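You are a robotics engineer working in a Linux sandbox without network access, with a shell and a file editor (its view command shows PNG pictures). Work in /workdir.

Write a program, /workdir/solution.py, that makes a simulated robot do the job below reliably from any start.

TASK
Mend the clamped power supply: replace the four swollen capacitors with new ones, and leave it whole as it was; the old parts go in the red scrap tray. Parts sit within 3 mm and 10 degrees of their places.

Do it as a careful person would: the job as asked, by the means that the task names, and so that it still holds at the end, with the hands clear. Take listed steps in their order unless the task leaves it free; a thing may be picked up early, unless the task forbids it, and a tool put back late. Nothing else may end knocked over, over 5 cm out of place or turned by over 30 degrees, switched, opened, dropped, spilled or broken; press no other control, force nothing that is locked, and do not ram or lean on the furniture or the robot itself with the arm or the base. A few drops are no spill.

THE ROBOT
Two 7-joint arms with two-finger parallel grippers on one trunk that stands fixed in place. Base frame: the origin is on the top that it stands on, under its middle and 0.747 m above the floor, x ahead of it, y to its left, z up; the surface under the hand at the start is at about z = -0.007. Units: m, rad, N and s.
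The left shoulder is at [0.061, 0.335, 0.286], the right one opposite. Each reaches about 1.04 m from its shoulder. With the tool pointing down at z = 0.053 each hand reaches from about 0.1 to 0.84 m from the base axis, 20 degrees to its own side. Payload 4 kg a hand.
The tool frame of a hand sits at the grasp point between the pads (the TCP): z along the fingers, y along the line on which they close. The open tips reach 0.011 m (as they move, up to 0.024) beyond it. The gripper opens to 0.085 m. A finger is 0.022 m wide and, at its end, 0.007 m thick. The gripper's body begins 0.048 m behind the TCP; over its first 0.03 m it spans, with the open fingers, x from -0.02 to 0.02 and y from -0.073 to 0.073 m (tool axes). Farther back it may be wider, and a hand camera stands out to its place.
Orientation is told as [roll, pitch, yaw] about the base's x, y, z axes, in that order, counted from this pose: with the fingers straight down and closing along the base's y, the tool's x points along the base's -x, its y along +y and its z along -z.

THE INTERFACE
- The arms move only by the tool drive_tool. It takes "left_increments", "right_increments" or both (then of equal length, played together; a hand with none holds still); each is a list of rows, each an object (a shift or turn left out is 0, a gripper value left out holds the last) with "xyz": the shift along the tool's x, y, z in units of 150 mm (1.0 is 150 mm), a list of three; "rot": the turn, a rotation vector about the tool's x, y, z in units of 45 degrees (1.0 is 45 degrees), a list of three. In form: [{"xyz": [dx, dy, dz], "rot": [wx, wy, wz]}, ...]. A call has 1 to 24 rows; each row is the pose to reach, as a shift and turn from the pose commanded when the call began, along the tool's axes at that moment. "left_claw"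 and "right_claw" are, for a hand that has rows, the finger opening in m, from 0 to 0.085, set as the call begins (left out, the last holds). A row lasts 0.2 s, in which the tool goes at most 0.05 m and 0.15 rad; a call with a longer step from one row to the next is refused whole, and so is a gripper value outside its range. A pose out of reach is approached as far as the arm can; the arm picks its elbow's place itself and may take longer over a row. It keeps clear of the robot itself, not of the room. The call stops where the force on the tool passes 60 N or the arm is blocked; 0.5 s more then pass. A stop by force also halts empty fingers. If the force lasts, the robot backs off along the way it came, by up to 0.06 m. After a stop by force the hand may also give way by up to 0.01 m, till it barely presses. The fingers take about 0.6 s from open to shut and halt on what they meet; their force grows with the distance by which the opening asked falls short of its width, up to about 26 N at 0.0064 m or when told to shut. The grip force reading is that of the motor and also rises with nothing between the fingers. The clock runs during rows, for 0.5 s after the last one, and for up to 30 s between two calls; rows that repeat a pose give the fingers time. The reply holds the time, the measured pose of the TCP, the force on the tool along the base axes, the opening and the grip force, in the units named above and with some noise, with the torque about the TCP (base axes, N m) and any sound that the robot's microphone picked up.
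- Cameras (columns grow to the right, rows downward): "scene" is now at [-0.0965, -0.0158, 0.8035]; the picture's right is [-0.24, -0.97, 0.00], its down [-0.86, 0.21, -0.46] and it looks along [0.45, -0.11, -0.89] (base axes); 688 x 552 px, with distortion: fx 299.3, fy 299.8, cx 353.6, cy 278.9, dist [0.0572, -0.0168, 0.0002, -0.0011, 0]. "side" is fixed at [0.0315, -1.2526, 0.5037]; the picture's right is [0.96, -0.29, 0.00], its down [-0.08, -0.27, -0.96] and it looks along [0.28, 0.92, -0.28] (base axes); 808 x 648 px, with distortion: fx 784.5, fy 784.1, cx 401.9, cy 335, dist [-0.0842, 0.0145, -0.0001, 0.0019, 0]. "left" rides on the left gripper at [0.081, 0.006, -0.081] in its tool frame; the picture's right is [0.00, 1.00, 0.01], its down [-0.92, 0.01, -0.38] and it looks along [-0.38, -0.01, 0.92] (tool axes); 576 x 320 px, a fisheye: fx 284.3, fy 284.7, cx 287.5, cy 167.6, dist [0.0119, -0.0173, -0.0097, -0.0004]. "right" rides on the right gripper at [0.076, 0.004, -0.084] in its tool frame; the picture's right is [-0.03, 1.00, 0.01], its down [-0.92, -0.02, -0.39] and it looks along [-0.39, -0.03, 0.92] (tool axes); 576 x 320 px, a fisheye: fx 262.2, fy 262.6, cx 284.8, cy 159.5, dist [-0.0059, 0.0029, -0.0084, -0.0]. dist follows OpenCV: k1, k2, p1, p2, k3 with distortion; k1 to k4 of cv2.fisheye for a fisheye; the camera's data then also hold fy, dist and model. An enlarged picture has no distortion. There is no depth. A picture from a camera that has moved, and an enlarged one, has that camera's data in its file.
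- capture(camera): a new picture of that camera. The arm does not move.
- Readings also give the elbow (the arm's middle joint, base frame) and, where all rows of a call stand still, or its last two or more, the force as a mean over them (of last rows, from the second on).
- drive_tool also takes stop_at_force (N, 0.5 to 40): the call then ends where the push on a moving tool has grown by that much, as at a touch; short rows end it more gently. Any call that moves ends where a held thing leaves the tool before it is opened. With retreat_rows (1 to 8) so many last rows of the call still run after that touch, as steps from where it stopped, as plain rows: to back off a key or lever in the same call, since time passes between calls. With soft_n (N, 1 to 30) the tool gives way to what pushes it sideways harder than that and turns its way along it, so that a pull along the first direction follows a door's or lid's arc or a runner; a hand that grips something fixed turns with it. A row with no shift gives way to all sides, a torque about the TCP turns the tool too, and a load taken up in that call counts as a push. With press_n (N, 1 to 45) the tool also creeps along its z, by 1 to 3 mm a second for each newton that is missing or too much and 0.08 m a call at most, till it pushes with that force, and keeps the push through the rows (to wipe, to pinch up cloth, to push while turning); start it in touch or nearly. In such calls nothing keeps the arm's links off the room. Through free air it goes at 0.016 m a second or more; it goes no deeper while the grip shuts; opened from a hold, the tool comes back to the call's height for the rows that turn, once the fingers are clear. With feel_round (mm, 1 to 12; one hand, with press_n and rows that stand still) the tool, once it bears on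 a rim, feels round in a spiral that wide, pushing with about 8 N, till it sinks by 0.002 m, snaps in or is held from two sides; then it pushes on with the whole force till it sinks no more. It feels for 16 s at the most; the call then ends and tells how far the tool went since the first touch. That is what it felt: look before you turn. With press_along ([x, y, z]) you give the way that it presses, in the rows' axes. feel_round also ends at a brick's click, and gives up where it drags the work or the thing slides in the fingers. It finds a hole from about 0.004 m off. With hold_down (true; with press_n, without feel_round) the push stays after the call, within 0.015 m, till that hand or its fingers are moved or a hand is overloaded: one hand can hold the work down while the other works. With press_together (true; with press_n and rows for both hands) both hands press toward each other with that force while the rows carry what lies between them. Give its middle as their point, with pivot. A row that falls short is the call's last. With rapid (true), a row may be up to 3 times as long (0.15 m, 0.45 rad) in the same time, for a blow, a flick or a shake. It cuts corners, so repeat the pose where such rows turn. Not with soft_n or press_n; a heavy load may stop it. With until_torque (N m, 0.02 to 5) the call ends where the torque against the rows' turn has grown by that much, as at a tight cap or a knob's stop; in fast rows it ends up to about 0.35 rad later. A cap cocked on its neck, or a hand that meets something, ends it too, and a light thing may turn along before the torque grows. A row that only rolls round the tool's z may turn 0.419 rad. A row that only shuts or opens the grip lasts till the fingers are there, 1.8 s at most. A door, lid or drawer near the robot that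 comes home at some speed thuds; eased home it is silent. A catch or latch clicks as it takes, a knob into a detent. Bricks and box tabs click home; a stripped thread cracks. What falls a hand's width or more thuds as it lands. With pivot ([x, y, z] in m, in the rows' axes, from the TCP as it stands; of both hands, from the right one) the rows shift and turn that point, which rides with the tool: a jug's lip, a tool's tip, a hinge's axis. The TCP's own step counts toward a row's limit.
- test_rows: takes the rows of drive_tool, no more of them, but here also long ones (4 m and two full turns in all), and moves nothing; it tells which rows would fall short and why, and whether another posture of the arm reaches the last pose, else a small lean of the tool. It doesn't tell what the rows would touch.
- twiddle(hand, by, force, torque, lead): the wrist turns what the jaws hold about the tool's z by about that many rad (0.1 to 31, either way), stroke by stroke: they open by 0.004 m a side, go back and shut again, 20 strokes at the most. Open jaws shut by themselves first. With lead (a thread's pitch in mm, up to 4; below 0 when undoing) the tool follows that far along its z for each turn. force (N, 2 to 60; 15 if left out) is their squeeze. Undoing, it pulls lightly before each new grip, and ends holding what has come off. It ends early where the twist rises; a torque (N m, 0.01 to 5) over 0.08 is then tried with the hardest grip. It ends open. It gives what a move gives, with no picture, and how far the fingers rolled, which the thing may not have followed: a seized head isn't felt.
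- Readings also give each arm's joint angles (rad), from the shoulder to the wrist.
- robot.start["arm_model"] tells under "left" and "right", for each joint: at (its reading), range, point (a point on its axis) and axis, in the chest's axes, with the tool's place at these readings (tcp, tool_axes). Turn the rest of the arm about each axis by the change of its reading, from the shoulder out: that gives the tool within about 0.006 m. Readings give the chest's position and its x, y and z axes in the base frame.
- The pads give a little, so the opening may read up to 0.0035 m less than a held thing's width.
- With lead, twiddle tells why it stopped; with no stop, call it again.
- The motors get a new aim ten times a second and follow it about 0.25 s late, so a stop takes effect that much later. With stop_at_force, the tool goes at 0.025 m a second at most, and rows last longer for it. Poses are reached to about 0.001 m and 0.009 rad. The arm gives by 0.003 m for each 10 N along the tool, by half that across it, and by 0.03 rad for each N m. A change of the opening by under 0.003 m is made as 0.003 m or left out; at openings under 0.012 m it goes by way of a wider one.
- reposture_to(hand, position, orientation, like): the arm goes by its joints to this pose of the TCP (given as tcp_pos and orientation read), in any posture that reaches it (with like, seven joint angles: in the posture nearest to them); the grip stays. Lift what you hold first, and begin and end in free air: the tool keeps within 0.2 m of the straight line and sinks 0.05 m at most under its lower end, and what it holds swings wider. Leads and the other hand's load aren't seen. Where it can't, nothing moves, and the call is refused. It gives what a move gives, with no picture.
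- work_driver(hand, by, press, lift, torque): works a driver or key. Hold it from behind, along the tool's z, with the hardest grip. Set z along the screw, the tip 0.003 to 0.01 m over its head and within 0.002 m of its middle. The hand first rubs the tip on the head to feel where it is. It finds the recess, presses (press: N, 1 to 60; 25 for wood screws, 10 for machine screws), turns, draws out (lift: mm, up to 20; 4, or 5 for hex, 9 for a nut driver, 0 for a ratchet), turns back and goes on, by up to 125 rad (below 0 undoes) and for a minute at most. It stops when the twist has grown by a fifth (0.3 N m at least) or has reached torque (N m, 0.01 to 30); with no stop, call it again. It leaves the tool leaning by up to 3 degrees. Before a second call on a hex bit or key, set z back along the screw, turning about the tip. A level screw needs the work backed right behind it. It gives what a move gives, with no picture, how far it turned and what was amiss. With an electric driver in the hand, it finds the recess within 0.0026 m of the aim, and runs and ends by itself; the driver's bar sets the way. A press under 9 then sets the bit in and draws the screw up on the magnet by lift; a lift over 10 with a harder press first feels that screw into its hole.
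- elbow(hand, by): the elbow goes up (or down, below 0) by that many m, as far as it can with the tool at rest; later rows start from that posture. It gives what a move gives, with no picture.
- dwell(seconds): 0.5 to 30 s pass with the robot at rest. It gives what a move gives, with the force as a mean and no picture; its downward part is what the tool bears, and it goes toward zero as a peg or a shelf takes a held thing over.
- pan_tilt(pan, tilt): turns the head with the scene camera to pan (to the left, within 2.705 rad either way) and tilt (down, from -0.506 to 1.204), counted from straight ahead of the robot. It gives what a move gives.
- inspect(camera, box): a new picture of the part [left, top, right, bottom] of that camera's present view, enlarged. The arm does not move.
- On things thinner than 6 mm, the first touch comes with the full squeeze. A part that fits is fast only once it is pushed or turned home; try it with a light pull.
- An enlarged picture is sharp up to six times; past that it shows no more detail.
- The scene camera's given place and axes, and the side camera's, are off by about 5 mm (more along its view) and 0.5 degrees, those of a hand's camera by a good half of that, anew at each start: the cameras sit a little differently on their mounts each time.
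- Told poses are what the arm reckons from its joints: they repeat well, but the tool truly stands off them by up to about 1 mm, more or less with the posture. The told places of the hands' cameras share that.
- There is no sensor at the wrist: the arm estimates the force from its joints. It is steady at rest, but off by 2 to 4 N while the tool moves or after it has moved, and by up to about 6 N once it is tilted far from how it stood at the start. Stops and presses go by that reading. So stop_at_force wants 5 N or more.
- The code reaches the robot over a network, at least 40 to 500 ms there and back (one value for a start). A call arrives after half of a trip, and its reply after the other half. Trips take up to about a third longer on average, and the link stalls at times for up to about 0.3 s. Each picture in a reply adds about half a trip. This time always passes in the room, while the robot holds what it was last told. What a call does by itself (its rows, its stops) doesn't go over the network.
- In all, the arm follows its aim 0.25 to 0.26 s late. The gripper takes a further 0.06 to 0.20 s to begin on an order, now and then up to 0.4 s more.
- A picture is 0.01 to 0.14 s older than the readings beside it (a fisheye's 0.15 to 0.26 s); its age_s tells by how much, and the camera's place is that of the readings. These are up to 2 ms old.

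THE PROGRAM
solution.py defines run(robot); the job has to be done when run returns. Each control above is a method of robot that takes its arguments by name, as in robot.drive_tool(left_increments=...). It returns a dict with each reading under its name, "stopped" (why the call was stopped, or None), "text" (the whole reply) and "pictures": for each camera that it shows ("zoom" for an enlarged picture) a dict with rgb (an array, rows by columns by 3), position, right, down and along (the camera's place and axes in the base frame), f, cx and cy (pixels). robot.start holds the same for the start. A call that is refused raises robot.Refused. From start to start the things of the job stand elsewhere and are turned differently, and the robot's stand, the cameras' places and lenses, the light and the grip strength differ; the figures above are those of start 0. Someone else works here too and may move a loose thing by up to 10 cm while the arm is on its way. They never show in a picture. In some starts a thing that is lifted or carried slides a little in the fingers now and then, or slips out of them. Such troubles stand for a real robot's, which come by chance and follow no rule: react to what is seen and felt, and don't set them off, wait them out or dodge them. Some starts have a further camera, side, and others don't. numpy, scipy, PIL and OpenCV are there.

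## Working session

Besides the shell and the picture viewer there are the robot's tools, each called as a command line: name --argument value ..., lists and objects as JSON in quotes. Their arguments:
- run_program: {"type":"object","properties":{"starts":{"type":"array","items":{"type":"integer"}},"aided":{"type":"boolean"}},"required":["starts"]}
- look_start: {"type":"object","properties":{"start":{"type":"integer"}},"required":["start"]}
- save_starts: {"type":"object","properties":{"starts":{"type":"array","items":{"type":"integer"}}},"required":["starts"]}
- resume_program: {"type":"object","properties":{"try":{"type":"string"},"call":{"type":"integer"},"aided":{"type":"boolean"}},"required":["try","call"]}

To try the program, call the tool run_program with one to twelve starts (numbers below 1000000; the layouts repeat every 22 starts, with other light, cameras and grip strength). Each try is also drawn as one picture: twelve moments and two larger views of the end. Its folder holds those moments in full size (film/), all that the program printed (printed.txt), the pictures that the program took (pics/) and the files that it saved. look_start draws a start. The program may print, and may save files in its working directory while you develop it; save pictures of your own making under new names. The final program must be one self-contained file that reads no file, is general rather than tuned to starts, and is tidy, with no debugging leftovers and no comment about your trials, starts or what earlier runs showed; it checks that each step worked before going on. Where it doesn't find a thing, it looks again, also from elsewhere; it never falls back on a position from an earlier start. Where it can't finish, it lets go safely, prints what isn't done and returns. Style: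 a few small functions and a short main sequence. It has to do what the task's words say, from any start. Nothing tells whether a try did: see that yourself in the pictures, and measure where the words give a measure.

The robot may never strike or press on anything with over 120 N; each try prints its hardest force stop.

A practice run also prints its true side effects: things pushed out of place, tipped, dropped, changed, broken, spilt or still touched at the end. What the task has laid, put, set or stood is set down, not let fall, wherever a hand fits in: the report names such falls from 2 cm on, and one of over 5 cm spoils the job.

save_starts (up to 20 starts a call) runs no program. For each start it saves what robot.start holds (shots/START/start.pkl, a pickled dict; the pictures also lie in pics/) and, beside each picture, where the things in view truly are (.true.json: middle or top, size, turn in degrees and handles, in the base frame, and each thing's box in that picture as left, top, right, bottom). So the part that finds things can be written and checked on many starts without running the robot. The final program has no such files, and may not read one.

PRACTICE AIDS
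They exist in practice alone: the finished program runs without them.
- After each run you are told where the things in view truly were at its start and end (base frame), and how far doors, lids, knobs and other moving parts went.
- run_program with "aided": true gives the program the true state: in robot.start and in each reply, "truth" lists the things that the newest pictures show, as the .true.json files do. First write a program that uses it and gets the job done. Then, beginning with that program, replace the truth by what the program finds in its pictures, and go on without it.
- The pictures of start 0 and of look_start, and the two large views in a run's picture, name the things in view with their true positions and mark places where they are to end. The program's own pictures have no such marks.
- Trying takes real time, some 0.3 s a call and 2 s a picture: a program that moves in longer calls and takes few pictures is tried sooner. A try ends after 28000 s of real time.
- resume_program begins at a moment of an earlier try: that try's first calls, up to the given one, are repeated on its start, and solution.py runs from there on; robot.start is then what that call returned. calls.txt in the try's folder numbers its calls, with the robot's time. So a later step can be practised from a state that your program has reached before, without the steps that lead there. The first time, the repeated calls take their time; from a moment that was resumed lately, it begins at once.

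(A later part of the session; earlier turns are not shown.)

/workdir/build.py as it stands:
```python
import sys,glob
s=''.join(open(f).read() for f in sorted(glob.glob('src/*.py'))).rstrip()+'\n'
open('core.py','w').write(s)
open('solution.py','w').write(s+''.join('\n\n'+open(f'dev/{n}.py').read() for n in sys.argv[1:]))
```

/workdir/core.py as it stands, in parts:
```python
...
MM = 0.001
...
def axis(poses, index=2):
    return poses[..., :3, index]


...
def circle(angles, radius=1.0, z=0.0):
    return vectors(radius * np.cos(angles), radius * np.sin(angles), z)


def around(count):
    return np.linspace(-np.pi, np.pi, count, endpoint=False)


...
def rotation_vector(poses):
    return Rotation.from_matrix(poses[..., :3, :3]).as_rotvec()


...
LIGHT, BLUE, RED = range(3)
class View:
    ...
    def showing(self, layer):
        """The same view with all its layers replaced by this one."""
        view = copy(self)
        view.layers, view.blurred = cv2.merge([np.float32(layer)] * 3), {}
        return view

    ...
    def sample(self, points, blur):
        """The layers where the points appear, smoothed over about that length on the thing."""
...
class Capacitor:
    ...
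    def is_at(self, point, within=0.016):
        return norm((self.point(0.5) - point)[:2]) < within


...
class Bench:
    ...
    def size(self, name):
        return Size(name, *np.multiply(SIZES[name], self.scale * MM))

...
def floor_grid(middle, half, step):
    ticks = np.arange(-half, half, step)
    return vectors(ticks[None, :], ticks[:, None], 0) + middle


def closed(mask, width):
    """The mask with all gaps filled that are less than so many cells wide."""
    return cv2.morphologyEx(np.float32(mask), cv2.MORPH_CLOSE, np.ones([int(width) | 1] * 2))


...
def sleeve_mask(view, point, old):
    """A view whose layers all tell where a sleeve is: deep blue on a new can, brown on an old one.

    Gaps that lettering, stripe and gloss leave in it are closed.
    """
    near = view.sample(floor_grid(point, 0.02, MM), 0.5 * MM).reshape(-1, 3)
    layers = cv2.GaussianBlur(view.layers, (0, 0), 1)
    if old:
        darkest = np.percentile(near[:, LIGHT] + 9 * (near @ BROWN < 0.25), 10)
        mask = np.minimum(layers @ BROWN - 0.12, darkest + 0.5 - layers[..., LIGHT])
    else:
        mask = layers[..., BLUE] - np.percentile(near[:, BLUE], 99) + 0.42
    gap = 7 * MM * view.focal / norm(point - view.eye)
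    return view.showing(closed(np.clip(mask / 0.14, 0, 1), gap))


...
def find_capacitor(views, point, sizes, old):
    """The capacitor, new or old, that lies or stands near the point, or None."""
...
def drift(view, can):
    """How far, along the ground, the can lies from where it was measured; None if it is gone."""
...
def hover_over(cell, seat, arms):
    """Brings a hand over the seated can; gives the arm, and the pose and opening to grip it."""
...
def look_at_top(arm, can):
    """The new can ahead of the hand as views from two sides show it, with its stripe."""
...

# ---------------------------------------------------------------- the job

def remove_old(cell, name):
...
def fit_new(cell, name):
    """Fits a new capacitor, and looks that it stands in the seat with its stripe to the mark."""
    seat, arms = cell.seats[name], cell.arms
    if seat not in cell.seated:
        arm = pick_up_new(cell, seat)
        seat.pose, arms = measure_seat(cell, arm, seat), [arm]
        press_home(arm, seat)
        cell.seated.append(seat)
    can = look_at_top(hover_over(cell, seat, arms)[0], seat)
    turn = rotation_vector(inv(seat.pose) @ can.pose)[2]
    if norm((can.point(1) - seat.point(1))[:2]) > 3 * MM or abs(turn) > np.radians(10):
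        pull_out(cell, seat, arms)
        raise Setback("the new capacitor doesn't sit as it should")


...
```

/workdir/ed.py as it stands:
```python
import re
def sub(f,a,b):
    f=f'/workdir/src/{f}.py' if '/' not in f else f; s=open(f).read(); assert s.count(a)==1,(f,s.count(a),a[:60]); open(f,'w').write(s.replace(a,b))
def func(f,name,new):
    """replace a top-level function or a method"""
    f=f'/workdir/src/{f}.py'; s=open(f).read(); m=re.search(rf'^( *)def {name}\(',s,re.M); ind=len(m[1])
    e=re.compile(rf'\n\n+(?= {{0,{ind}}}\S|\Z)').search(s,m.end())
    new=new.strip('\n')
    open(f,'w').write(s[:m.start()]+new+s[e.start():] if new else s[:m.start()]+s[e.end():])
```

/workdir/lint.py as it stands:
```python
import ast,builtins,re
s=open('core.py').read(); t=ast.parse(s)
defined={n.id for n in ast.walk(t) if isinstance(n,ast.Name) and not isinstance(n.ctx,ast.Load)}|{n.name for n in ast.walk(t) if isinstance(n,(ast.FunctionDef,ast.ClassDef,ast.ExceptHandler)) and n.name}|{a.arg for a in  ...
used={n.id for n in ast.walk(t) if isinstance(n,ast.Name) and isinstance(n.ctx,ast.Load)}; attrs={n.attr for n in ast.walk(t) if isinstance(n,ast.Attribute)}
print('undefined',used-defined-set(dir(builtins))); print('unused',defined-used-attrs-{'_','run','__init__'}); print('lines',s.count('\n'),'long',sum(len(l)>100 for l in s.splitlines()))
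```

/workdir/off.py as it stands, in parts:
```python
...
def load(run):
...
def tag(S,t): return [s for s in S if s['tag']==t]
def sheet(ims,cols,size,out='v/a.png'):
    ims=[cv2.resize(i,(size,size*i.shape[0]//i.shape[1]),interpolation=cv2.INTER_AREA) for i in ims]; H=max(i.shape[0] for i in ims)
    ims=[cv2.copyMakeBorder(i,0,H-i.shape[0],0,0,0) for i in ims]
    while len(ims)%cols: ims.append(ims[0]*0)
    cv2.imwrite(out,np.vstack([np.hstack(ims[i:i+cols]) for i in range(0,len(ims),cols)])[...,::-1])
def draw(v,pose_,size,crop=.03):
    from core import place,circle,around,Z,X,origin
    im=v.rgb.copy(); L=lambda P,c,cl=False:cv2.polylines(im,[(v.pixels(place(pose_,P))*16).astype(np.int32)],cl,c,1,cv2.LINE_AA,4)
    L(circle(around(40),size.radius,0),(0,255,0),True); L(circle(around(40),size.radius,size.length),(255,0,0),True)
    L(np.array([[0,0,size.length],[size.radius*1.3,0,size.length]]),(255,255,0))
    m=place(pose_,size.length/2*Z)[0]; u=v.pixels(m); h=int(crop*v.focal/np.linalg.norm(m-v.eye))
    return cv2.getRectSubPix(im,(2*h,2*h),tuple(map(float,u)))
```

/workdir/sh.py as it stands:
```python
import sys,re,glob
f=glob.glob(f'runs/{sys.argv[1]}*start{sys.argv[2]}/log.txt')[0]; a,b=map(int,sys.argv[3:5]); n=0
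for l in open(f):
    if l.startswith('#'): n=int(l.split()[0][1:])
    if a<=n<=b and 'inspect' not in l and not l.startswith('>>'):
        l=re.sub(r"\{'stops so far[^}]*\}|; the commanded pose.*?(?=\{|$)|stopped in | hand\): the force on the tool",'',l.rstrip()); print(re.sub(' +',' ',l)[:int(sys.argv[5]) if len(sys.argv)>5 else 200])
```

```bash
cd /workdir && python sh.py 036 199 140 165 200; echo ......; grep -n "spot_new_parts\|find_capacitor" runs/036_start199/log.txt | cut -c1-220 | head -60
```

```text
#140 276 drive l [151.6 15.4 113.9] [ 0 0 -30] F [-0.1 0.8 -0.9] w 85.3 q3 -0.09 {'left_claw': 0.085}
#142 279 drive l [203. -94.4 114.1] [ 0 0 -30] F [-0.1 1.3 0.2] w 85.3 q3 -0.07 {'left_claw': 0.085}
#144 281 drive l [272.4 26.8 113.9] [ 0 0 -30] F [0.5 0.5 0.8] w 85.3 q3 -0.05 {'left_claw': 0.085}
<< find_capacitor <small [161.3 0.1 6.5] z[85 1 52] x[ 24 88 -40]>
#146 299 repos l [ 194.4 -180.9 113.9] [ 0 0 120] F [0.5 0.5 0.7] w 85.3 q3 0.0
#147 300 drive l [ 194.5 -180.9 113.9] [ 0 0 120] F [0.4 0.5 0.7] w 85.3 q3 0.0 {'left_claw': 0.085}
#149 302 drive l [204.9 -59.6 113.6] [ 0 0 120] F [-1.5 0.6 -0.6] w 85.3 q3 -0.02 {'left_claw': 0.085}
#151 305 drive l [ 83.4 -129.8 113.3] [ 0 0 120] F [-1.3 -0.2 0.4] w 85.3 q3 -0.02 {'left_claw': 0.085}
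<< find_capacitor <small [ 166.6 -161.9 7. ] z[67 47 57] x[-57 -18 81]>
<< plan_pick (-0.279, foot, right, [185. 102.6 39.6] z[ -1 2 -100] x[ -4 100 2], 0.033)
<< plan_pick (-0.166, foot, left, [ 126.4 -124.9 27.7] z[ 1 -1 -100] x[ 74 -67 1], 0.033)
#153 317 repos l [ 126.3 -123.3 97.4] [ 1 1 138] F [0.8 1.4 0.5] w 85.3 q3 -0.01
#154 318 drive l [ 126.3 -123.5 97.6] [ 1 1 138] F [0.7 1.4 0.4] w 60.5 q3 -0.01 {'left_claw': 0.06}
<< drift [-1.3 1.7 0. ]
#156 320 drive l [ 124.8 -123. 55.3] [ 1 1 138] F [ 0.4 -0.2 0. ] w 33.2 q3 -0.01 {'left_claw': 0.0332}
#157 322 drive l [ 125. -123.1 27.6] [ 1 1 138] F [1. 1.3 1. ] w 33.2 q3 -0.01 {'stop_at_force': 8}
#158 324 drive l [ 124.9 -123. 27.5] [ 1 1 138] F [0.9 1.2 1. ] w 0.0 q3 -0.01 {'left_claw': 0.0}
SETBACK the left hand doesn't hold the capacitor
#159 325 drive l [ 125. -123. 27.5] [ 1 1 138] F [1. 1.3 1.1] w 32.8 q3 -0.01 {'left_claw': 0.0332}
#160 326 drive l [ 124.7 -122.1 57.8] [ 1 1 138] F [0.1 0.7 0.7] w 32.8 q3 -0.01
#161 327 drive l [ 124.6 -122.3 98.2] [ 1 1 138] F [ 0.3 1.4 -0.9] w 32.8 q3 -0.01
#162 332 repos l [421.1 330.2 801.1] [ 27 55 -148] F [-3.5 1.7 0.3] w 32.8 q3 0.02
......
165:<< spot_new_parts ([193.4  86.5  20.9], [ 146.9 -135.7    8.9], [177.1   0.8  13.9], [ 179.3 -155.4   13.8])
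173:<< find_capacitor <large [184.9 102.   23.4] z[   4 -100   -2] x[31 -1 95]>
184:<< find_capacitor <large [ 127.2 -125.8   11.5] z[ 74 -67   1] x[38 44 81]>
194:<< find_capacitor <small [161.3   0.1   6.5] z[85  1 52] x[ 24  88 -40]>
202:<< find_capacitor <small [ 166.6 -161.9    7. ] z[67 47 57] x[-57 -18  81]>
223:<< spot_new_parts ([193.4  86.5  20.9], [ 90.  -87.4   8.9], [177.1   0.8  13.9], [ 178.9 -155.6   13.6])
231:<< find_capacitor <small [ 83.7 -74.4  19.2] z[ 21 -98  -5] x[-25 -10  96]>
298:<< spot_new_parts ([ 90.  -87.5   8.9], [177.1   0.8  13.9], [ 178.7 -155.5   13.5])
306:<< spot_new_parts ([ 72.8 -83.1   8.9], [165.    1.3   9.2], [457.5  80.9  46.9])
315:<< find_capacitor <small [ 82.8 -74.6  17.9] z[ 24 -97   1] x[ 60  14 -79]>
325:<< find_capacitor <small [161.7   0.2   7. ] z[86  3 51] x[-44  56  71]>
333:<< find_capacitor None
341:<< spot_new_parts ([ 76.4 -90.7   8.9], [382.9 -88.2  46.9], [497.6 -95.9  46.9])
349:<< find_capacitor None
357:<< find_capacitor None
365:<< spot_new_parts ([ 83.  -86.1   8.9], [172.    4.1  11.4], [ 174.5 -155.8   10.7])
373:<< find_capacitor <small [ 166.8 -161.8    6.7] z[67 46 58] x[ 13  70 -71]>
384:<< spot_new_parts ([ 81.3 -93.3   8.9], [354.8 -85.2  46.9], [170.6  -1.7  10.5], [ 173.  -164.7    9.3])
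392:<< find_capacitor None
400:<< spot_new_parts ()
408:<< spot_new_parts ([498.7 -96.8  46.9])
416:<< find_capacitor None
424:<< spot_new_parts ()
433:<< spot_new_parts ()
441:<< spot_new_parts ([ 90.  -87.4   8.9], [177.1   0.8  13.9], [ 178.7 -155.5   13.5])
449:<< spot_new_parts ([ 72.6 -82.7   8.9], [164.4   1.3   9.2], [460.5  80.9  46.9])
458:<< find_capacitor <small [ 84.  -74.   18.9] z[ 18 -98  -4] x[58  7 81]>
468:<< find_capacitor <small [161.9   0.3   7.2] z[86  3 51] x[-31  83  47]>
476:<< find_capacitor None
484:<< spot_new_parts ([ 75.9 -91.    8.9], [383.2 -88.4  46.9], [496.9 -96.   46.9])
492:<< find_capacitor None
500:<< find_capacitor None
508:<< spot_new_parts ([ 83.1 -86.2   8.9], [172.1   4.1  11.4], [ 174.5 -155.7   10.8])
516:<< find_capacitor <small [ 166.6 -161.8    6.5] z[67 47 58] x[-51 -27  82]>
527:<< spot_new_parts ([ 81.7 -92.9   8.9], [353.8 -85.1  46.9], [170.7  -1.1  10.6], [ 174.7 -163.6   10.7])
535:<< find_capacitor None
543:<< spot_new_parts ()
551:<< spot_new_parts ([498.8 -96.8  46.9])
559:<< find_capacitor None
567:<< spot_new_parts ()
576:<< spot_new_parts ()
584:<< spot_new_parts ([ 90.  -87.5   8.9], [177.1   0.8  13.9], [ 178.7 -155.5   13.5])
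594:<< spot_new_parts ([ 71.7 -82.5   8.9], [160.1   1.9   8.9], [461.5  80.9  46.9])
603:<< find_capacitor <small [ 84.1 -74.   19.1] z[ 17 -98  -6] x[59  5 81]>
613:<< find_capacitor <small [162.    0.3   7.1] z[86  2 52] x[-43  60  68]>
621:<< find_capacitor None
629:<< spot_new_parts ([ 76.5 -90.9   8.9], [383.1 -88.1  46.9], [497.6 -95.9  46.9])
637:<< find_capacitor None
645:<< find_capacitor None
653:<< spot_new_parts ([ 83.2 -86.2   8.9], [172.1   4.2  11.4], [ 174.3 -156.2   10.7])
661:<< find_capacitor <small [ 166.4 -161.7    6.7] z[67 48 57] x[-56 -18  81]>
672:<< spot_new_parts ([ 81.8 -92.7   8.9], [170.8  -1.1  10.6], [354.4 -85.4  46.9], [ 173.  -164.7    9.3])
680:<< find_capacitor None
688:<< spot_new_parts ()
696:<< spot_new_parts ([499.1 -96.9  46.9], [466.5 -95.1  46.9])
704:<< find_capacitor None
712:<< find_capacitor <large [458.7 -51.2  68.5] z[ 33 -11 -94] x[-42 -90  -5]>
720:<< spot_new_parts ()
729:<< spot_new_parts ()
737:<< spot_new_parts ([ 90.1 -87.4   8.9], [177.1   0.8  13.9], [ 178.8 -155.5   13.5])
```

```bash
cd /workdir && python sh.py 036 217 300 336 200; cat t25.py; cat off.py
```

```text
#300 574 drive l [453.6 215. 143.3] [ 30 -35 -160] F [-0.4 3.9 0.3] w 31.2 q3 -0.02 {'left_claw': 0.0312}
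#301 576 drive l [445.4 197.2 123.3] [ 30 -35 -160] F [ 1.6 3.1 -0.5] w 31.2 q3 -0.04 {'stop_at_force': 8}
#302 577 drive l [445.3 197.5 123.3] [ 30 -35 -160] F [ 0.8 3.3 -0.6] w 17.2 q3 -0.04 {'left_claw': 0.0}
<< take_by_top None
#303 578 drive r [426.6 160.2 109.6] [ 3 45 -113] F [-1.2 0.5 -1. ] w 29.6 q3 -0.01 {'right_claw': 0.0292}
#304 580 drive r [403.8 116.2 158.5] [ 3 45 -113] F [ 0.7 2.5 -2.2] w 29.6 q3 -0.08
#305 586 repos r [ 421.2 -330. 801.7] [-26 56 149] F [ 2.2 -0.4 0.2] w 29.6 q3 0.01
#306 588 repos l [420. 222.1 143.1] [ 25 -39 -151] F [ 1. -0.2 -1.7] w 17.2 q3 0.01
#307 592 repos l [ 316.2 -188.7 142.9] [ 0 0 -163] F [-0.7 -0.3 0.2] w 17.2 q3 0.0
#308 593 repos l [ 334.2 -212.6 126.6] [ 0 0 -163] F [-0.7 1.6 0.1] w 17.2 q3 0.01
#309 595 drive l [ 337.8 -243.2 126.7] [ 0 0 -163] F [1.1 0.8 0. ] w 17.2 q3 0.01
#311 596 drive l [ 320.6 -185.5 127.1] [ 0 0 -163] F [-0.9 -0.1 0.5] w 17.2 q3 0.01
<< fit_seat ([ 336.1 -213.9 30.9] z[ 0 0 100] x[-98 19 0], 0.696)
#313 599 drive l [ 335.5 -213.6 101.5] [ 0 0 -163] F [0.7 2.2 1.5] w 17.2 q3 0.01
<< fit_top (<small [ 336.7 -213.8 67.1] z[ 0 1 100] x[-98 17 0]>, 1.333)
#315 601 drive l [ 334.5 -214. 77.6] [ -1 0 -164] F [0.7 0.1 0.7] w 17.2 q3 0.01
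<< fit_top (<small [ 335.9 -213.7 43.3] z[ 0 1 100] x[-98 18 0]>, 1.255)
#317 603 drive l [ 334.6 -214. 74. ] [ -1 0 -164] F [-0.6 -1.1 0.6] w 17.2 q3 0.02
#318 604 drive l [ 334.5 -214.7 73.8] [ -1 0 -164] F [-0.4 -0.6 1.1] w 17.2 q3 0.02
#319 606 drive l [ 334.9 -214.7 71.7] [ -1 0 -164] F [ 0.1 -0.8 1.8] w 17.2 q3 0.02 {'stop_at_force': 6} row 8 (left changed by as much as was asked
#320 608 drive l [ 334.9 -214.8 71.6] [ -1 0 -164] F [-1.3 2. 9.3] w 17.2 q3 0.02 {'press_n': 10, 'press_along': [-0.006999942833473393, 0.016998764700260478, 0.9998310071201999]}
#321 613 drive l [ 333.8 -213.5 66.1] [ 0 1 -163] F [-0.2 -0.5 1.7] w 17.2 q3 0.02 {'press_n': 15, 'press_along': [-0.006999942833473393, 0.016998764700260478, 0.9998310071201999], 'feel_round': 2.5} 
#322 614 drive l [ 333.8 -213.5 66. ] [ 0 1 -163] F [-0.3 -0.2 1.6] w 30.0 q3 0.02 {'left_claw': 0.0292}
#323 616 drive l [ 333.3 -213.5 126.6] [ 0 1 -163] F [ 1. 0.5 -1.7] w 30.0 q3 0.03
<< press_home None
#324 622 repos l [ 335.9 -213.7 124.2] [ 0 0 94] F [-0.7 -1.3 1.2] w 29.6 q3 -0.04
#325 623 drive l [ 309.6 -195.3 124. ] [ 0 0 94] F [-0.7 0.1 0. ] w 59.6 q3 -0.02 {'left_claw': 0.06}
#327 625 drive l [ 359.7 -191.9 124.1] [ 0 0 94] F [ 0.6 -0.2 -1.1] w 60.0 q3 -0.03 {'left_claw': 0.06}
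<< fit_top (<small [ 333.7 -214.7 31.7] z[ -4 1 100] x[-98 19 -4]>, 1.172)
<< find_stripe (<small [ 333.7 -214.7 31.7] z[ -4 1 100] x[-98 19 -4]>, 0.64923257)
#329 633 repos l [ 336.3 -213.9 123.7] [ 0 0 -25] F [-0.6 0. 0.4] w 59.6 q3 -0.03
#330 634 drive l [ 335.6 -213.6 92.5] [ 0 0 -25] F [-2. -0.2 1.2] w 29.6 q3 -0.04 {'left_claw': 0.0302}
#331 636 drive l [ 336. -213.5 63.6] [ 0 0 -25] F [-1.3 -0.5 1.3] w 29.6 q3 -0.04 {'stop_at_force': 8}
#332 638 drive l [ 336. -213.7 64. ] [ 0 0 -25] F [-1.3 -0.1 1.7] w 16.8 q3 -0.04 {'left_claw': 0.0}
#333 639 drive l [ 335.6 -213.7 76. ] [ 0 0 -25] F [-0.7 0. -0.2] w 16.8 q3 -0.02 {'heard': 'pop'}
#334 641 drive l [ 335.8 -214.3 124.7] [ 0 0 -25] F [0.1 0. 0.1] w 16.8 q3 -0.04
<< pull_out None
SETBACK the new capacitor doesn't sit as it should
#335 642 drive l [ 336. -213.4 164.7] [ 0 0 -25] F [-0.1 -0.7 -1. ] w 16.8 q3 -0.05
#336 646 repos l [ 295.5 -290.7 130.2] [-22 17 33] F [-0.9 1.3 -0.7] w 16.8 q3 0.02
import sys
from off import *; import core
from core import *
ims=[]
f=core.fit_can; last=[]
def spy(*a,**k): o=f(*a,**k); last.append((o[1],o[0],a[3])); return o
core.fit_can=spy
for a in sys.argv[1:]:
    r,st,i=a.split(':'); s=tag(load(f'{r}_start{st}'),'find_capacitor')[int(i)]; last.clear()
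    views,point,sizes,old=s['args']; res=core.find_capacitor(*s['args']); sc,mid,size=max(last,key=itemgetter(0)); P=mid@pose(-size.length/2*Z)
    sleeve = [view.sample(silhouette(mid[None], size, view.eye, -4 * MM), MM) for view in views]
    print(a,bool(res),round(sc,2),size.name,origin(mid)*1e3,axis(mid),np.percentile(np.array(sleeve)[..., BLUE], (50,80,95))*100)
    for v in views: ims.append(draw(v,P,size,.035))
    for v in views:
        m=core.sleeve_mask(v,point,old); m.rgb=np.uint8(m.layers*255); ims.append(draw(m,P,size,.035))
sheet(ims,6,200)
import pickle,cv2,numpy as np
def overview(d):
    c=dict(d['scene']); K=np.array([[c['f'],0,c['cx']],[0,c['fy'],c['cy']],[0,0,1]]); K2=K.copy(); K2[1,1]=c['f']
    c['rgb']=cv2.undistort(c['rgb'],K,np.array(c['dist']),None,K2)[80:440,120:580]; c['cx']-=120; c['cy']-=80
    return c
def G(T,n): return [t for t in T if t['name'].startswith(n) and 'centre' in t]
def yaw(T): return np.degrees(np.arctan2(T[1,0],T[0,0]))
def wrap(a): return (a+180)%360-180
np.set_printoptions(precision=1,suppress=True,linewidth=170)
import os,glob
def load(run):
    import core
    S=pickle.load(open(f'runs/{run}/store.pkl','rb'))
    class Lazy(core.View):
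        def __init__(s,p): s.p=p
        def __getattr__(s,k):
            if k.startswith('__'): raise AttributeError(k)
            s.rgb=cv2.imread(f'runs/{run}/z{s.p["n"]}.jpg')[...,::-1].copy(); core.View.__init__(s,dict(s.p,rgb=s.rgb)); return s.__dict__[k]
    def un(v):
            if 'along' in v: return Lazy(v)
            d={k:un(x) for k,x in v.items()}
            return getattr(core,d.pop('cls'))(**d) if 'cls' in d else d
        return [un(x) for x in v] if isinstance(v,list) else v
    return un(S)
def tag(S,t): return [s for s in S if s['tag']==t]
def sheet(ims,cols,size,out='v/a.png'):
    ims=[cv2.resize(i,(size,size*i.shape[0]//i.shape[1]),interpolation=cv2.INTER_AREA) for i in ims]; H=max(i.shape[0] for i in ims)
    ims=[cv2.copyMakeBorder(i,0,H-i.shape[0],0,0,0) for i in ims]
    while len(ims)%cols: ims.append(ims[0]*0)
    cv2.imwrite(out,np.vstack([np.hstack(ims[i:i+cols]) for i in range(0,len(ims),cols)])[...,::-1])
def draw(v,pose_,size,crop=.03):
    from core import place,circle,around,Z,X,origin
    im=v.rgb.copy(); L=lambda P,c,cl=False:cv2.polylines(im,[(v.pixels(place(pose_,P))*16).astype(np.int32)],cl,c,1,cv2.LINE_AA,4)
    L(circle(around(40),size.radius,0),(0,255,0),True); L(circle(around(40),size.radius,size.length),(255,0,0),True)
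    L(np.array([[0,0,size.length],[size.radius*1.3,0,size.length]]),(255,255,0))
    m=place(pose_,size.length/2*Z)[0]; u=v.pixels(m); h=int(crop*v.focal/np.linalg.norm(m-v.eye))
    return cv2.getRectSubPix(im,(2*h,2*h),tuple(map(float,u)))
```

```bash
cd /workdir && python t25.py 036:199:4 036:199:5 036:199:1 && sed -n 737,760p runs/036_start199/log.txt | cut -c1-150
```

```text
036:199:4 True 1.89 small [ 86.6 -87.6  18.6] [-0.2  1.   0. ] [85.4 91.5 99.8]
036:199:5 True 1.86 small [ 86.1 -87.8  18.1] [-0.2  1.  -0. ] [83.  90.8 96.5]
036:199:1 True 2.07 large [ 138.7 -136.2   11.7] [-0.7  0.7 -0. ] [78.1 90.1 96.3]
<< spot_new_parts ([ 90.1 -87.4   8.9], [177.1   0.8  13.9], [ 178.8 -155.5   13.5])
#612 1353 repos r [ 470.5 -105.7  230.6] [   0    0 -150] F [ 3.3  1.1 -0.2] w 85.3 q3 -0.04   
#613 1354 drive r [ 470.7 -106.   231.1] [   0    0 -150] F [ 3.4  1.  -0.3] w 85.3 q3 -0.04 {'right_claw': 0.085}  
#614 inspect right
#615 1357 drive r [349.3 -95.9 230.6] [   0    0 -150] F [3.4 1.  0.6] w 85.3 q3 -0.1 {'right_claw': 0.085}  
#616 inspect right
#617 1359 drive r [ 419.2 -217.   230.9] [   0    0 -150] F [ 2.   2.1 -2. ] w 85.3 q3 0.0 {'right_claw': 0.085}  
#618 inspect right
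<< spot_new_parts ([ 72.1 -82.2   8.9], [165.2   1.2   9.1], [461.5  80.9  46.9])
#619 1364 repos r [ 420.9 -330.1  801.8] [  21   57 -155] F [ 1.2 -0.5  0.6] w 85.3 q3 0.01   
#620 1370 repos l [133.  -56.   89.2] [ -25  -14 -117] F [1.6 0.9 0.2] w 85.3 q3 -0.02   
#621 1371 drive l [133.7 -56.   89.5] [ -25  -14 -117] F [1.6 0.9 0.2] w 85.3 q3 -0.02 {'left_claw': 0.085}  
#622 inspect left
#623 1373 drive l [  36.  -107.6  142.8] [ -25  -14 -117] F [0.8 1.6 0.7] w 85.3 q3 -0.05 {'left_claw': 0.085}  
#624 inspect left
#625 1376 drive l [ 142.4 -177.6   84.1] [ -25  -14 -117] F [2.3 1.8 1.4] w 85.3 q3 -0.0 {'left_claw': 0.085}  
#626 inspect left
<< find_capacitor <small [ 83.9 -74.   18.8] z[ 18 -98  -3] x[31  3 95]>
#627 1392 repos l [ 137.3 -186.6  100.7] [ -25  -15 -119] F [1.5 1.  1.3] w 85.3 q3 -0.01   
#628 1393 repos l [ 172.3 -136.5  102.1] [ -20  -12 -129] F [0.7 0.  0.6] w 85.3 q3 0.02   
#629 1396 repos l [212.5 -15.7 101.1] [ -10  -10 -179] F [1.6 0.3 1.3] w 85.3 q3 -0.03   
#630 1397 drive l [212.3 -15.7 101. ] [ -10  -10 -179] F [1.7 0.2 1.3] w 85.3 q3 -0.02 {'left_claw': 0.085}  
#631 inspect left
#632 1400 drive l [114.8  51.7 130.3] [ -10  -10 -179] F [1.7 0.6 1.3] w 85.3 q3 -0.07 {'left_claw': 0.085}  
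```

View /workdir/v/a.png

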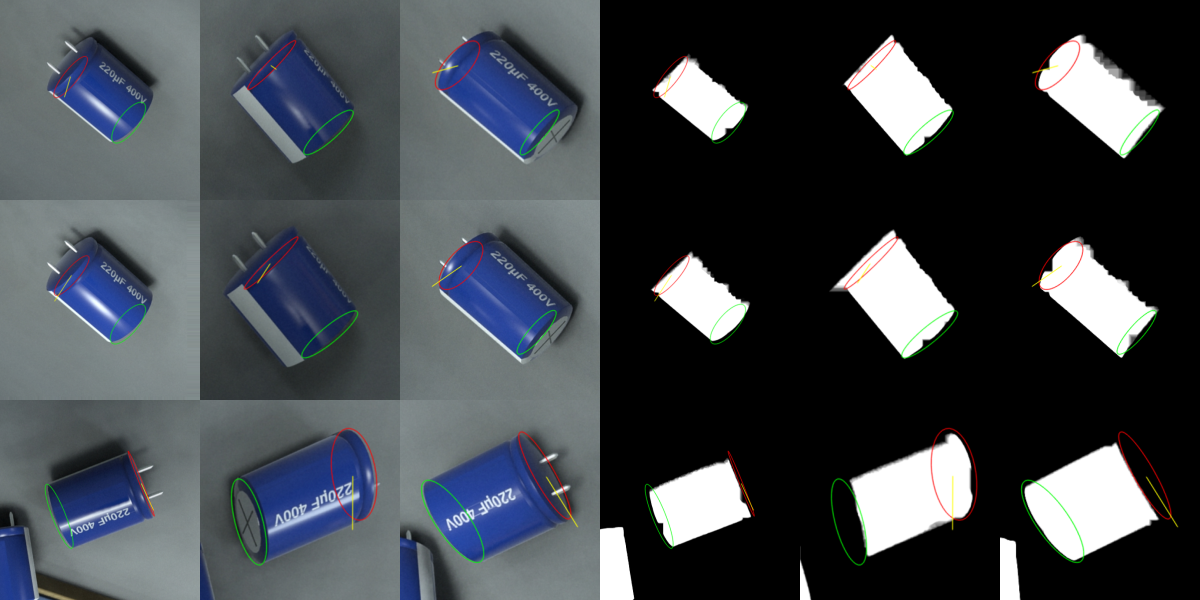

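```bash
cd /workdir && cat t9.py; ls runs | sed 's/_.*//' | uniq -c | tr '\n' ' '; ls runs/036_start199 | grep -v '^z'; head -c 600 runs/036_start199/calls.txt
```

```text
import sys,time
from off import *; import core
from core import *
from multiprocessing import Pool
cv2.setNumThreads(1)
def job(d):
    run=d[5:]; S=load(run); out=[]
    for i,s in enumerate(tag(S,'find_capacitor')):
        views,point,sizes,old=s['args']
        if old: continue
        T=G(s['now'] or [],'new cap')
        t=min(T,key=lambda t:norm(np.array(t['centre'])-point)) if T else None
        sc=[]; f0=core.fit_can
        def f(*a): o=f0(*a); sc.append(o[1]); return o
        core.fit_can=f; t0=time.time()
        can=core.find_capacitor(views,point,sizes,old); core.fit_can=f0
        sc0=np.array(sc)*10; sc=sc0.reshape(-1,2).max(axis=0)
        if sc0[:2].max()<sc0.max()-1: print('gain',run,i,sc0)
        if t is None or norm(np.array(t['centre'])-point)>.035: print(run,i,'no truth near',can and can.size.name,sc); continue
        if can is None: print(run,i,'MISSED',(np.array(t['centre'])-point)*1e3,sc); continue
        e=(np.array(t['centre'])-can.point(.5))*1e3
        a=e@axis(can.pose); big=min(t['size'])>.0215; tilt=np.degrees(np.arccos(axis(can.pose)[2]))
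        out.append((sc.max(),abs(sc[0]-sc[1]),a,norm(e-a*axis(can.pose)),tilt-t['tilt'],time.time()-t0))
        if abs(a+3)>2 or norm(e-a*axis(can.pose))>2.5 or big!=(can.size.name=='large') or abs(tilt-t['tilt'])>6 or abs(sc[0]-sc[1])<1: print(run,i,can.size.name,big,e,round(a,1),round(tilt),t['tilt'],sc,flush=True)
    return out
with Pool(2) as p: R=np.array(sum(p.map(job,sorted(sum((glob.glob(f'runs/{a}*') for a in sys.argv[1:]),[])),1),[]))
print(len(R)); print(np.percentile(R,(0,2,10,50,90,100),axis=0))
      1 003       1 004       1 005       2 006      11 007      11 008       8 009       2 010      10 011       3 012       1 013       6 014       1 015       1 016       1 018       6 019       1 020      12 021      12 022       8 023       8 024      12 025       1 026       1 027       1 028      12 029       1 030       1 031       1 032       1 033       1 034      12 035      12 036 calls.txt
film
film.png
log.txt
pics
printed.txt
solution.py
store.pkl
1 7.1 s reposture_to
2 15.1 s reposture_to
3 16.3 s pan_tilt
4 16.5 s inspect
5 21.9 s reposture_to
6 24.9 s drive_tool
7 25.1 s inspect
8 29.5 s reposture_to
9 33.5 s reposture_to
10 36.4 s drive_tool
11 36.6 s inspect
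12 38.9 s reposture_to
13 41.0 s drive_tool
14 41.2 s inspect
15 43.5 s drive_tool
16 43.7 s inspect
17 46.1 s drive_tool
18 46.3 s inspect
19 49.9 s reposture_to
20 51.2 s drive_tool
21 51.4 s inspect
22 53.6 s drive_tool
23 53.8 s inspect
24 56.3 s drive_tool
25 56.5 s inspect
26 61.0 s reposture_to
27 65.0 s reposture_to
28 66.8 s drive_tool
29 67.1 s inspect
30 69.3 s drive
```

```bash
cd /workdir && cat > t26.py <<'EOF'
import sys,time
from off import *; import core
from core import *
from multiprocessing import Pool
cv2.setNumThreads(1)
def mask2(view, point, old):
    near = view.sample(floor_grid(point, 0.02, MM), 0.5 * MM).reshape(-1, 3)
    layers = cv2.GaussianBlur(view.layers, (0, 0), 1)
    ground = np.percentile(view.sample(point + circle(around(60), 0.035), MM)[:, BLUE], 85)
    mask = layers[..., BLUE] - min(np.percentile(near[:, BLUE], 99) - 0.42, max(ground,0) + 0.15)
    gap = 7 * MM * view.focal / norm(point - view.eye)
    return view.showing(closed(np.clip(mask / 0.14, 0, 1), gap))
if sys.argv[1]=='b': core.sleeve_mask=mask2
def job(d):
    run=d[5:]; S=load(run); out={}
    for i,s in enumerate(tag(S,'find_capacitor')):
        views,point,sizes,old=s['args']
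        if old or len(sizes)<2 or i>14: continue
        sc=[]; f0=core.fit_can
        def f(*a): o=f0(*a); sc.append(o[1]); return o
        core.fit_can=f
        can=core.find_capacitor(views,point,sizes,old); core.fit_can=f0
        out[run,i]=(np.array(sc).reshape(-1,2).max(axis=0),can and can.pose,can and can.size.name)
    return out
R={}
with Pool(2) as p:
    for o in p.map(job,sorted(sum((glob.glob(f'runs/{a}*') for a in sys.argv[2:]),[])),1): R.update(o)
pickle.dump(R,open(f'data/size_{sys.argv[1]}.pkl','wb')); print(len(R))
EOF
(OMP_NUM_THREADS=1 python t26.py a 029 035 036; OMP_NUM_THREADS=1 python t26.py b 029 035 036) 2>&1 | tail
```

```text
Still running in the background as job /tmp/bash_jobs.1000/978f713ce140 (pid 10376).
```

```bash
cd /workdir && cat > t27.py <<'EOF'
import sys
from off import *; from core import *
R=[]
for d in sorted(sum((glob.glob(f'runs/{a}*') for a in sys.argv[1:]),[])):
    S=load(d[5:]); seat=None
    for s in S:
        if s['tag']=='fit_seat': seat=replace(s['args'][1],pose=s['out'][0])
        if s['tag']=='find_stripe' and seat:
            can=s['out'][0]
            if seat.is_at(can.point(.5),.01):
                e=(can.point(1)-seat.point(1))*1e3
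                R.append((norm(e[:2]),e[2],abs(np.degrees(rotation_vector(inv(seat.pose)@can.pose)[2])),np.degrees(np.arccos(axis(can.pose)[2])),s['out'][1]*10))
                if R[-1][0]>2.2: print(d,e)
            seat=None
R=np.array(R); print(len(R)); print(np.percentile(R,(0,2,50,90,98,100),axis=0))
EOF
python t27.py 029 035 036; python sh.py 036 214 150 172 170
```

```text
runs/035_start67 [0.2 3.  1.1]
runs/036_start217 [-3.4 -0.6  0.8]
141
[[ 0.  -1.7  0.   0.3  0.9]
 [ 0.2 -1.3  0.   0.4  2.8]
 [ 0.7  0.4  0.   1.1  5.9]
 [ 1.3  1.1  0.   1.9  7.6]
 [ 1.8  2.   0.5  2.9  8.5]
 [ 3.4  2.7  1.5  4.1  9.1]]
#150 344 drive l [ 170.2 -283.7 130.8] [ 8 -28 -152] F [ 0.1 1.1 -0.7] w 85.1 q3 0.07 {'left_claw': 0.085}
<< find_capacitor <small [ 148. -226.2 19.3] z[ 3 1 -100] x[45 89 2]>
<< plan_pick (-0.368, foot, left, [491.1 -98.2 32.5] z[ 0 0 -100] x[-83 -55 0], 0.034)
<< plan_pick (-2.395, aside, left, [ 304.5 -373.3 24.1] z[ 17 -35 -92] x[ 36 -85 39], 0.034)
#152 358 repos l [ 402.5 -165.7 116.7] [ 9 1 132] F [ 0.1 0.4 -0.3] w 85.1 q3 -0.02
#153 362 repos l [ 476.6 -114.7 133.3] [ 0 0 87] F [-1.1 0.2 0.2] w 85.1 q3 -0.02
#154 366 repos l [490.8 -98.8 102.1] [ 0 0 34] F [1.6 0.6 0.5] w 85.1 q3 0.01
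#155 367 drive l [491. -98.8 102.3] [ 0 0 34] F [1.3 0.5 0.4] w 60.3 q3 0.01 {'left_claw': 0.06}
<< drift [-0.8 0.4 -0. ]
#157 370 drive l [490.2 -98. 60.2] [ 0 0 34] F [0.6 1.4 0.4] w 34.4 q3 0.0 {'left_claw': 0.0338}
#158 372 drive l [490.5 -97.6 32.2] [ 0 0 34] F [1.3 0.2 0.4] w 34.4 q3 -0.0 {'stop_at_force': 8}
#159 374 drive l [490.5 -97.6 32.3] [ 0 0 34] F [1.4 0.4 1.1] w 24.8 q3 -0.0 {'left_claw': 0.0}
#160 376 drive l [490.3 -97.5 44.7] [ 0 0 34] F [0.4 1.4 0.1] w 24.8 q3 -0.0
#161 378 drive l [490.9 -97.6 122.7] [ 0 0 34] F [ 1.6 1.3 -0.6] w 24.8 q3 0.01
<< plan_meeting ([452.7 142.1 102.6] z[-23 -67 -71] x[ 28 65 -71], [437.4 103.8 121.2] z[ 28 65 -71] x[-67 -40 -63])
#162 382 repos l [456.7 -92. 136.8] [ 1 1 52] F [1.8 1.1 0. ] w 24.8 q3 -0.02
#163 388 repos l [426.8 154.1 135.9] [ 30 -36 -154] F [ 0.4 0.7 -0.5] w 24.8 q3 0.01
#164 390 repos l [452.8 142.4 102.7] [ 3 -45 -113] F [ 1.2 -0.7 -0.8] w 24.8 q3 0.0
#165 392 drive r [ 421.2 -329.7 800.7] [ 27 55 -148] F [0.2 0.8 2.2] w 60.3 q3 0.0 {'right_claw': 0.06}
#166 400 repos r [421.3 64.3 163. ] [ 25 -39 30] F [ 0.5 1. -0.3] w 60.3 q3 -0.01
#167 402 drive r [417.1 88.7 184.5] [ 25 -39 30] F [-0.2 0.5 -0.1] w 60.3 q3 -0.09 {'right_claw': 0.06}
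#169 404 drive r [451.5 56. 167.8] [ 25 -39 31] F [-0.3 0.3 0. ] w 60.3 q3 -0.07 {'right_claw': 0.06}
<< fit_top (<large [447.7 128.7 99.8] z[-31 -63 72] x[94 -8 33]>, 0.233)
<< find_stripe (<large [447.7 128.7 99.8] z[-31 -63 72] x[ 15 -77 -62]>, 0.008777231)
SETBACK the capacitor's top and stripe are not to be seen
#171 407 drive r [439.7 29.9 196.4] [ 25 -39 31] F [-0.4 1.5 -1.2] w 60.3 q3 -0.09
#172 415 repos r [ 421.8 -330.1 800.4] [ 27 55 -149] F [2. 0.3 3.1] w 60.3 q3 0.02
```

```bash
cd /workdir; cat /tmp/bash_jobs.1000/978f713ce140/stdout; cat /tmp/bash_jobs.1000/978f713ce140/rc 2>/dev/null; ls -la data/size_*.pkl 2>/dev/null; ps aux | grep t26 | head -4
```

```text
-rw-r--r-- 1 agent agent 38586 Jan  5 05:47 data/size_a.pkl
agent    10437  0.0  0.0   4320  2636 ?        S    05:49   0:00 grep t26
```

```bash
cd /workdir && grep -n "find_capacitor" runs/036_start214/log.txt | head -6 | cut -c1-140; grep -n "find_capacitor\|SETBACK\|plan_pick" runs/036_start200/log.txt | sed -n 8,22p | cut -c1-150; python - <<'EOF'
from off import *
import core
ims=[]
for r,idx in (('036_start214',[0]),):
    S=tag(load(r),'find_capacitor')
    for i in idx:
        s=S[i]; ims+=[draw(v,s['out'].pose,s['out'].size,.035) for v in s['args'][0]]
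ims+=[cv2.imread(f'runs/036_start214/z{n}.jpg')[...,::-1] for n in (168,170)]
ims+=[cv2.imread(f'runs/036_start200/z{n}.jpg')[...,::-1] for n in (263,)]
sheet(ims,6,200)
EOF
```

```text
176:<< find_capacitor <large [491.9 -97.6  16.4] z[83 55  0] x[-27  41  87]>
184:<< find_capacitor <large [ 307.  -379.3   23.5] z[   3   -2 -100] x[58 81  0]>
193:<< find_capacitor <small [ 202.6 -153.2   12.6] z[   4 -100    0] x[55  2 84]>
201:<< find_capacitor <small [ 148.  -226.2   19.3] z[   3    1 -100] x[45 89  2]>
258:<< find_capacitor <large [464.5  74.6  14.5] z[-92  39   8] x[18 23 96]>
358:<< find_capacitor <large [421.9  66.3  16.1] z[69 72 -1] x[ 17 -14  97]>
201:<< plan_pick (-2.147, aside, left, [259.8  42.2  40.3] z[  -1    1 -100] x[100   5  -1], 0.047)
272:>> plan_pick
273:<< plan_pick (-2.146, aside, right, [259.8  42.2  40.3] z[  -1    1 -100] x[100   5  -1], 0.047)
283:SETBACK the right hand doesn't hold the capacitor
298:<< find_capacitor <large [257.5  28.3  24. ] z[  2 100   3] x[32 -3 95]>
299:>> plan_pick
300:<< plan_pick (-2.365, aside, left, [260.9  40.6  40.4] z[  -1    3 -100] x[-100    2    1], 0.047)
326:<< find_capacitor <large [597.8 -11.   23.9] z[-92  39   0] x[23 55 80]>
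327:>> plan_pick
328:<< plan_pick (-0.209, foot, right, [598.7 -11.3  40. ] z[   0    0 -100] x[ 92 -39   0], 0.034)
351:SETBACK the capacitor's top and stripe are not to be seen
378:<< find_capacitor <large [582.6 -30.2  24.4] z[  0 100  -1] x[28  1 96]>
379:>> plan_pick
380:<< plan_pick (-0.229, foot, right, [582.8 -31.   40.5] z[  -1   -1 -100] x[   0 -100    1], 0.034)
446:>> plan_pick
```

View /workdir/v/a.png

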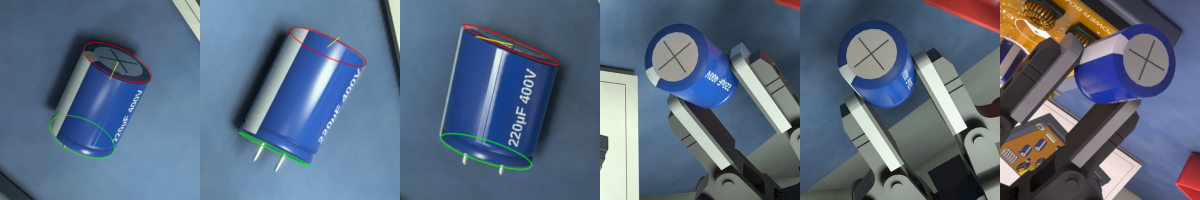

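```bash
cd /workdir && cat > e1.py <<'EOF'
from ed import *
sub('f_work','''    can = look_at_top(hover_over(cell, seat, arms)[0], seat)
    turn = rotation_vector(inv(seat.pose) @ can.pose)[2]
    if norm((can.point(1) - seat.point(1))[:2]) > 3 * MM or abs(turn) > np.radians(10):
''','''    if not any(sits_right(cell, seat, arms) for _ in range(2)):
''')
sub('f_work','''# ---------------------------------------------------------------- the job
''','''def sits_right(cell, seat, arms):
    """Looks, from a new side each time, whether the seat's can is in place and turned right."""
    can = look_at_top(hover_over(cell, seat, arms)[0], seat)
    turn = rotation_vector(inv(seat.pose) @ can.pose)[2]
    return norm((can.point(1) - seat.point(1))[:2]) < 3 * MM and abs(turn) < np.radians(10)


# ---------------------------------------------------------------- the job
''')
EOF
python e1.py; python - <<'EOF'
import pickle,numpy as np
np.set_printoptions(precision=2,suppress=True)
A=pickle.load(open('/workdir/data/size_a.pkl','rb'))
m=np.array([abs(v[0][0]-v[0][1]) for v in A.values() if v[2]]); print(len(m),np.percentile(m,(0,2,5,10,50)))
for k,v in A.items():
    if v[2] and abs(v[0][0]-v[0][1])<.15: print(k,v[0],v[2])
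EOF
```

```text
160 [0.01 0.22 0.32 0.42 0.83]
('036_start199', 4) [1.85 1.89] small
('036_start199', 5) [1.85 1.86] small
('036_start199', 13) [1.86 1.87] small
```

```bash
cd /workdir && grep -c sits_right src/f_work.py; python - <<'EOF'
import pickle,numpy as np
np.set_printoptions(precision=2,suppress=True)
A=pickle.load(open('/workdir/data/size_a.pkl','rb'));B=pickle.load(open('/workdir/data/size_b.pkl','rb'))
m=np.array([abs(v[0][0]-v[0][1]) for v in B.values() if v[2]]); print(len(m),np.percentile(m,(0,2,5,10,50)))
for k,b in B.items():
    a=A[k]
    d=np.linalg.norm(a[1][:3,3]-b[1][:3,3])*1e3 if a[2] and b[2] else 0
    if a[2]!=b[2] or d>1.2 or b[2] and abs(b[0][0]-b[0][1])<.25: print(k,a[0],a[2],b[0],b[2],round(d,1))
EOF
```

```text
2
160 [0.17 0.37 0.43 0.54 0.92]
('029_start70', 3) [0.93 2.16] small [0.97 2.16] small 2.2
('029_start78', 0) [1.95 1.16] large [2.16 1.09] large 2.1
('029_start81', 0) [1.94 1.71] large [1.94 1.71] large 0.0
('035_start85', 1) [1.77 1.06] large [1.86 1.14] large 1.7
('035_start86', 0) [2.05 1.65] large [2.02 1.65] large 2.1
('036_start199', 4) [1.85 1.89] small [2.01 1.61] large 9.1
('036_start199', 5) [1.85 1.86] small [2.07 1.51] large 8.3
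('036_start199', 13) [1.86 1.87] small [2.07 1.51] large 9.6
('036_start204', 1) [1.96 1.64] large [1.8  1.63] large 1.9
('036_start216', 2) [1.19 2.  ] small [1.14 2.08] small 1.5
('036_start233', 3) [0.89 1.2 ] small [0.8 1.4] small 3.5
```

```bash
cd /workdir && python - <<'EOF'
from off import *
import core
A=pickle.load(open('/workdir/data/size_a.pkl','rb'));B=pickle.load(open('/workdir/data/size_b.pkl','rb'))
ims=[]
for k in [('036_start204',1),('036_start233',3),('029_start70',3),('035_start86',0),('029_start78',0)]:
    s=tag(load(k[0]),'find_capacitor')[k[1]]; size=[z for z in s['args'][2] if z.name==B[k][2]][0]
    for R in (A,B): ims+=[draw(v,R[k][1],size,.03) for v in s['args'][0]]
sheet(ims,6,190)
EOF
```

```text
(no output)
```

View /workdir/v/a.png

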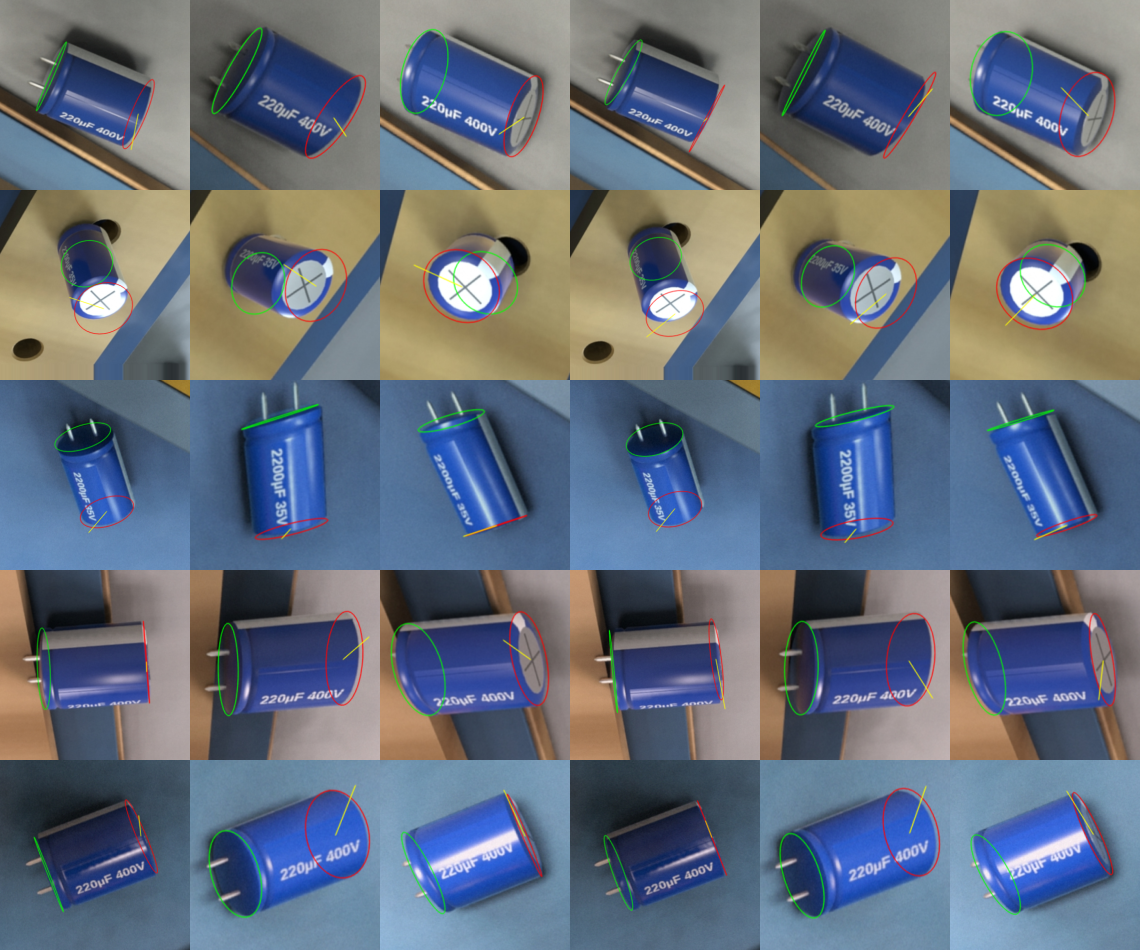

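```bash
cd /workdir && cat > e1.py <<'EOF'
from ed import *
sub('d_parts','''        mask = layers[..., BLUE] - np.percentile(near[:, BLUE], 99) + 0.42
''','''        deepest = np.percentile(near[:, BLUE], 99)
        ground = np.percentile(view.sample(point + circle(around(60), 0.035), MM)[:, BLUE], 85)
        mask = layers[..., BLUE] - min(deepest - 0.42, max(ground, 0) + 0.15)
''')
EOF
python e1.py; python build.py log mech && python lint.py; cat > t28.py <<'EOF'
import sys
from off import *; import core
from core import *
from multiprocessing import Pool
cv2.setNumThreads(1)
def job(d):
    out=[]
    for i,s in enumerate(tag(load(d[5:]),'drift')):
        o=core.drift(*s['args']); p=s['out']
        if (o is None)!=(p is None): print(d,i,p,o)
        elif o is not None: out.append((norm(p)*1e3,norm(o)*1e3))
    return out
with Pool(2) as p: R=np.array(sum(p.map(job,sorted(sum((glob.glob(f'runs/{a}*') for a in sys.argv[1:]),[])),1),[]))
print(len(R)); print(np.percentile(R,(10,50,90,98,100),axis=0))
EOF
OMP_NUM_THREADS=1 python t28.py 029 035 036
```

```text
undefined set()
unused set()
lines 1506 long 0
213
[[0.2 0.2]
 [0.6 0.6]
 [1.5 1.4]
 [2.1 1.9]
 [2.9 3. ]]
```

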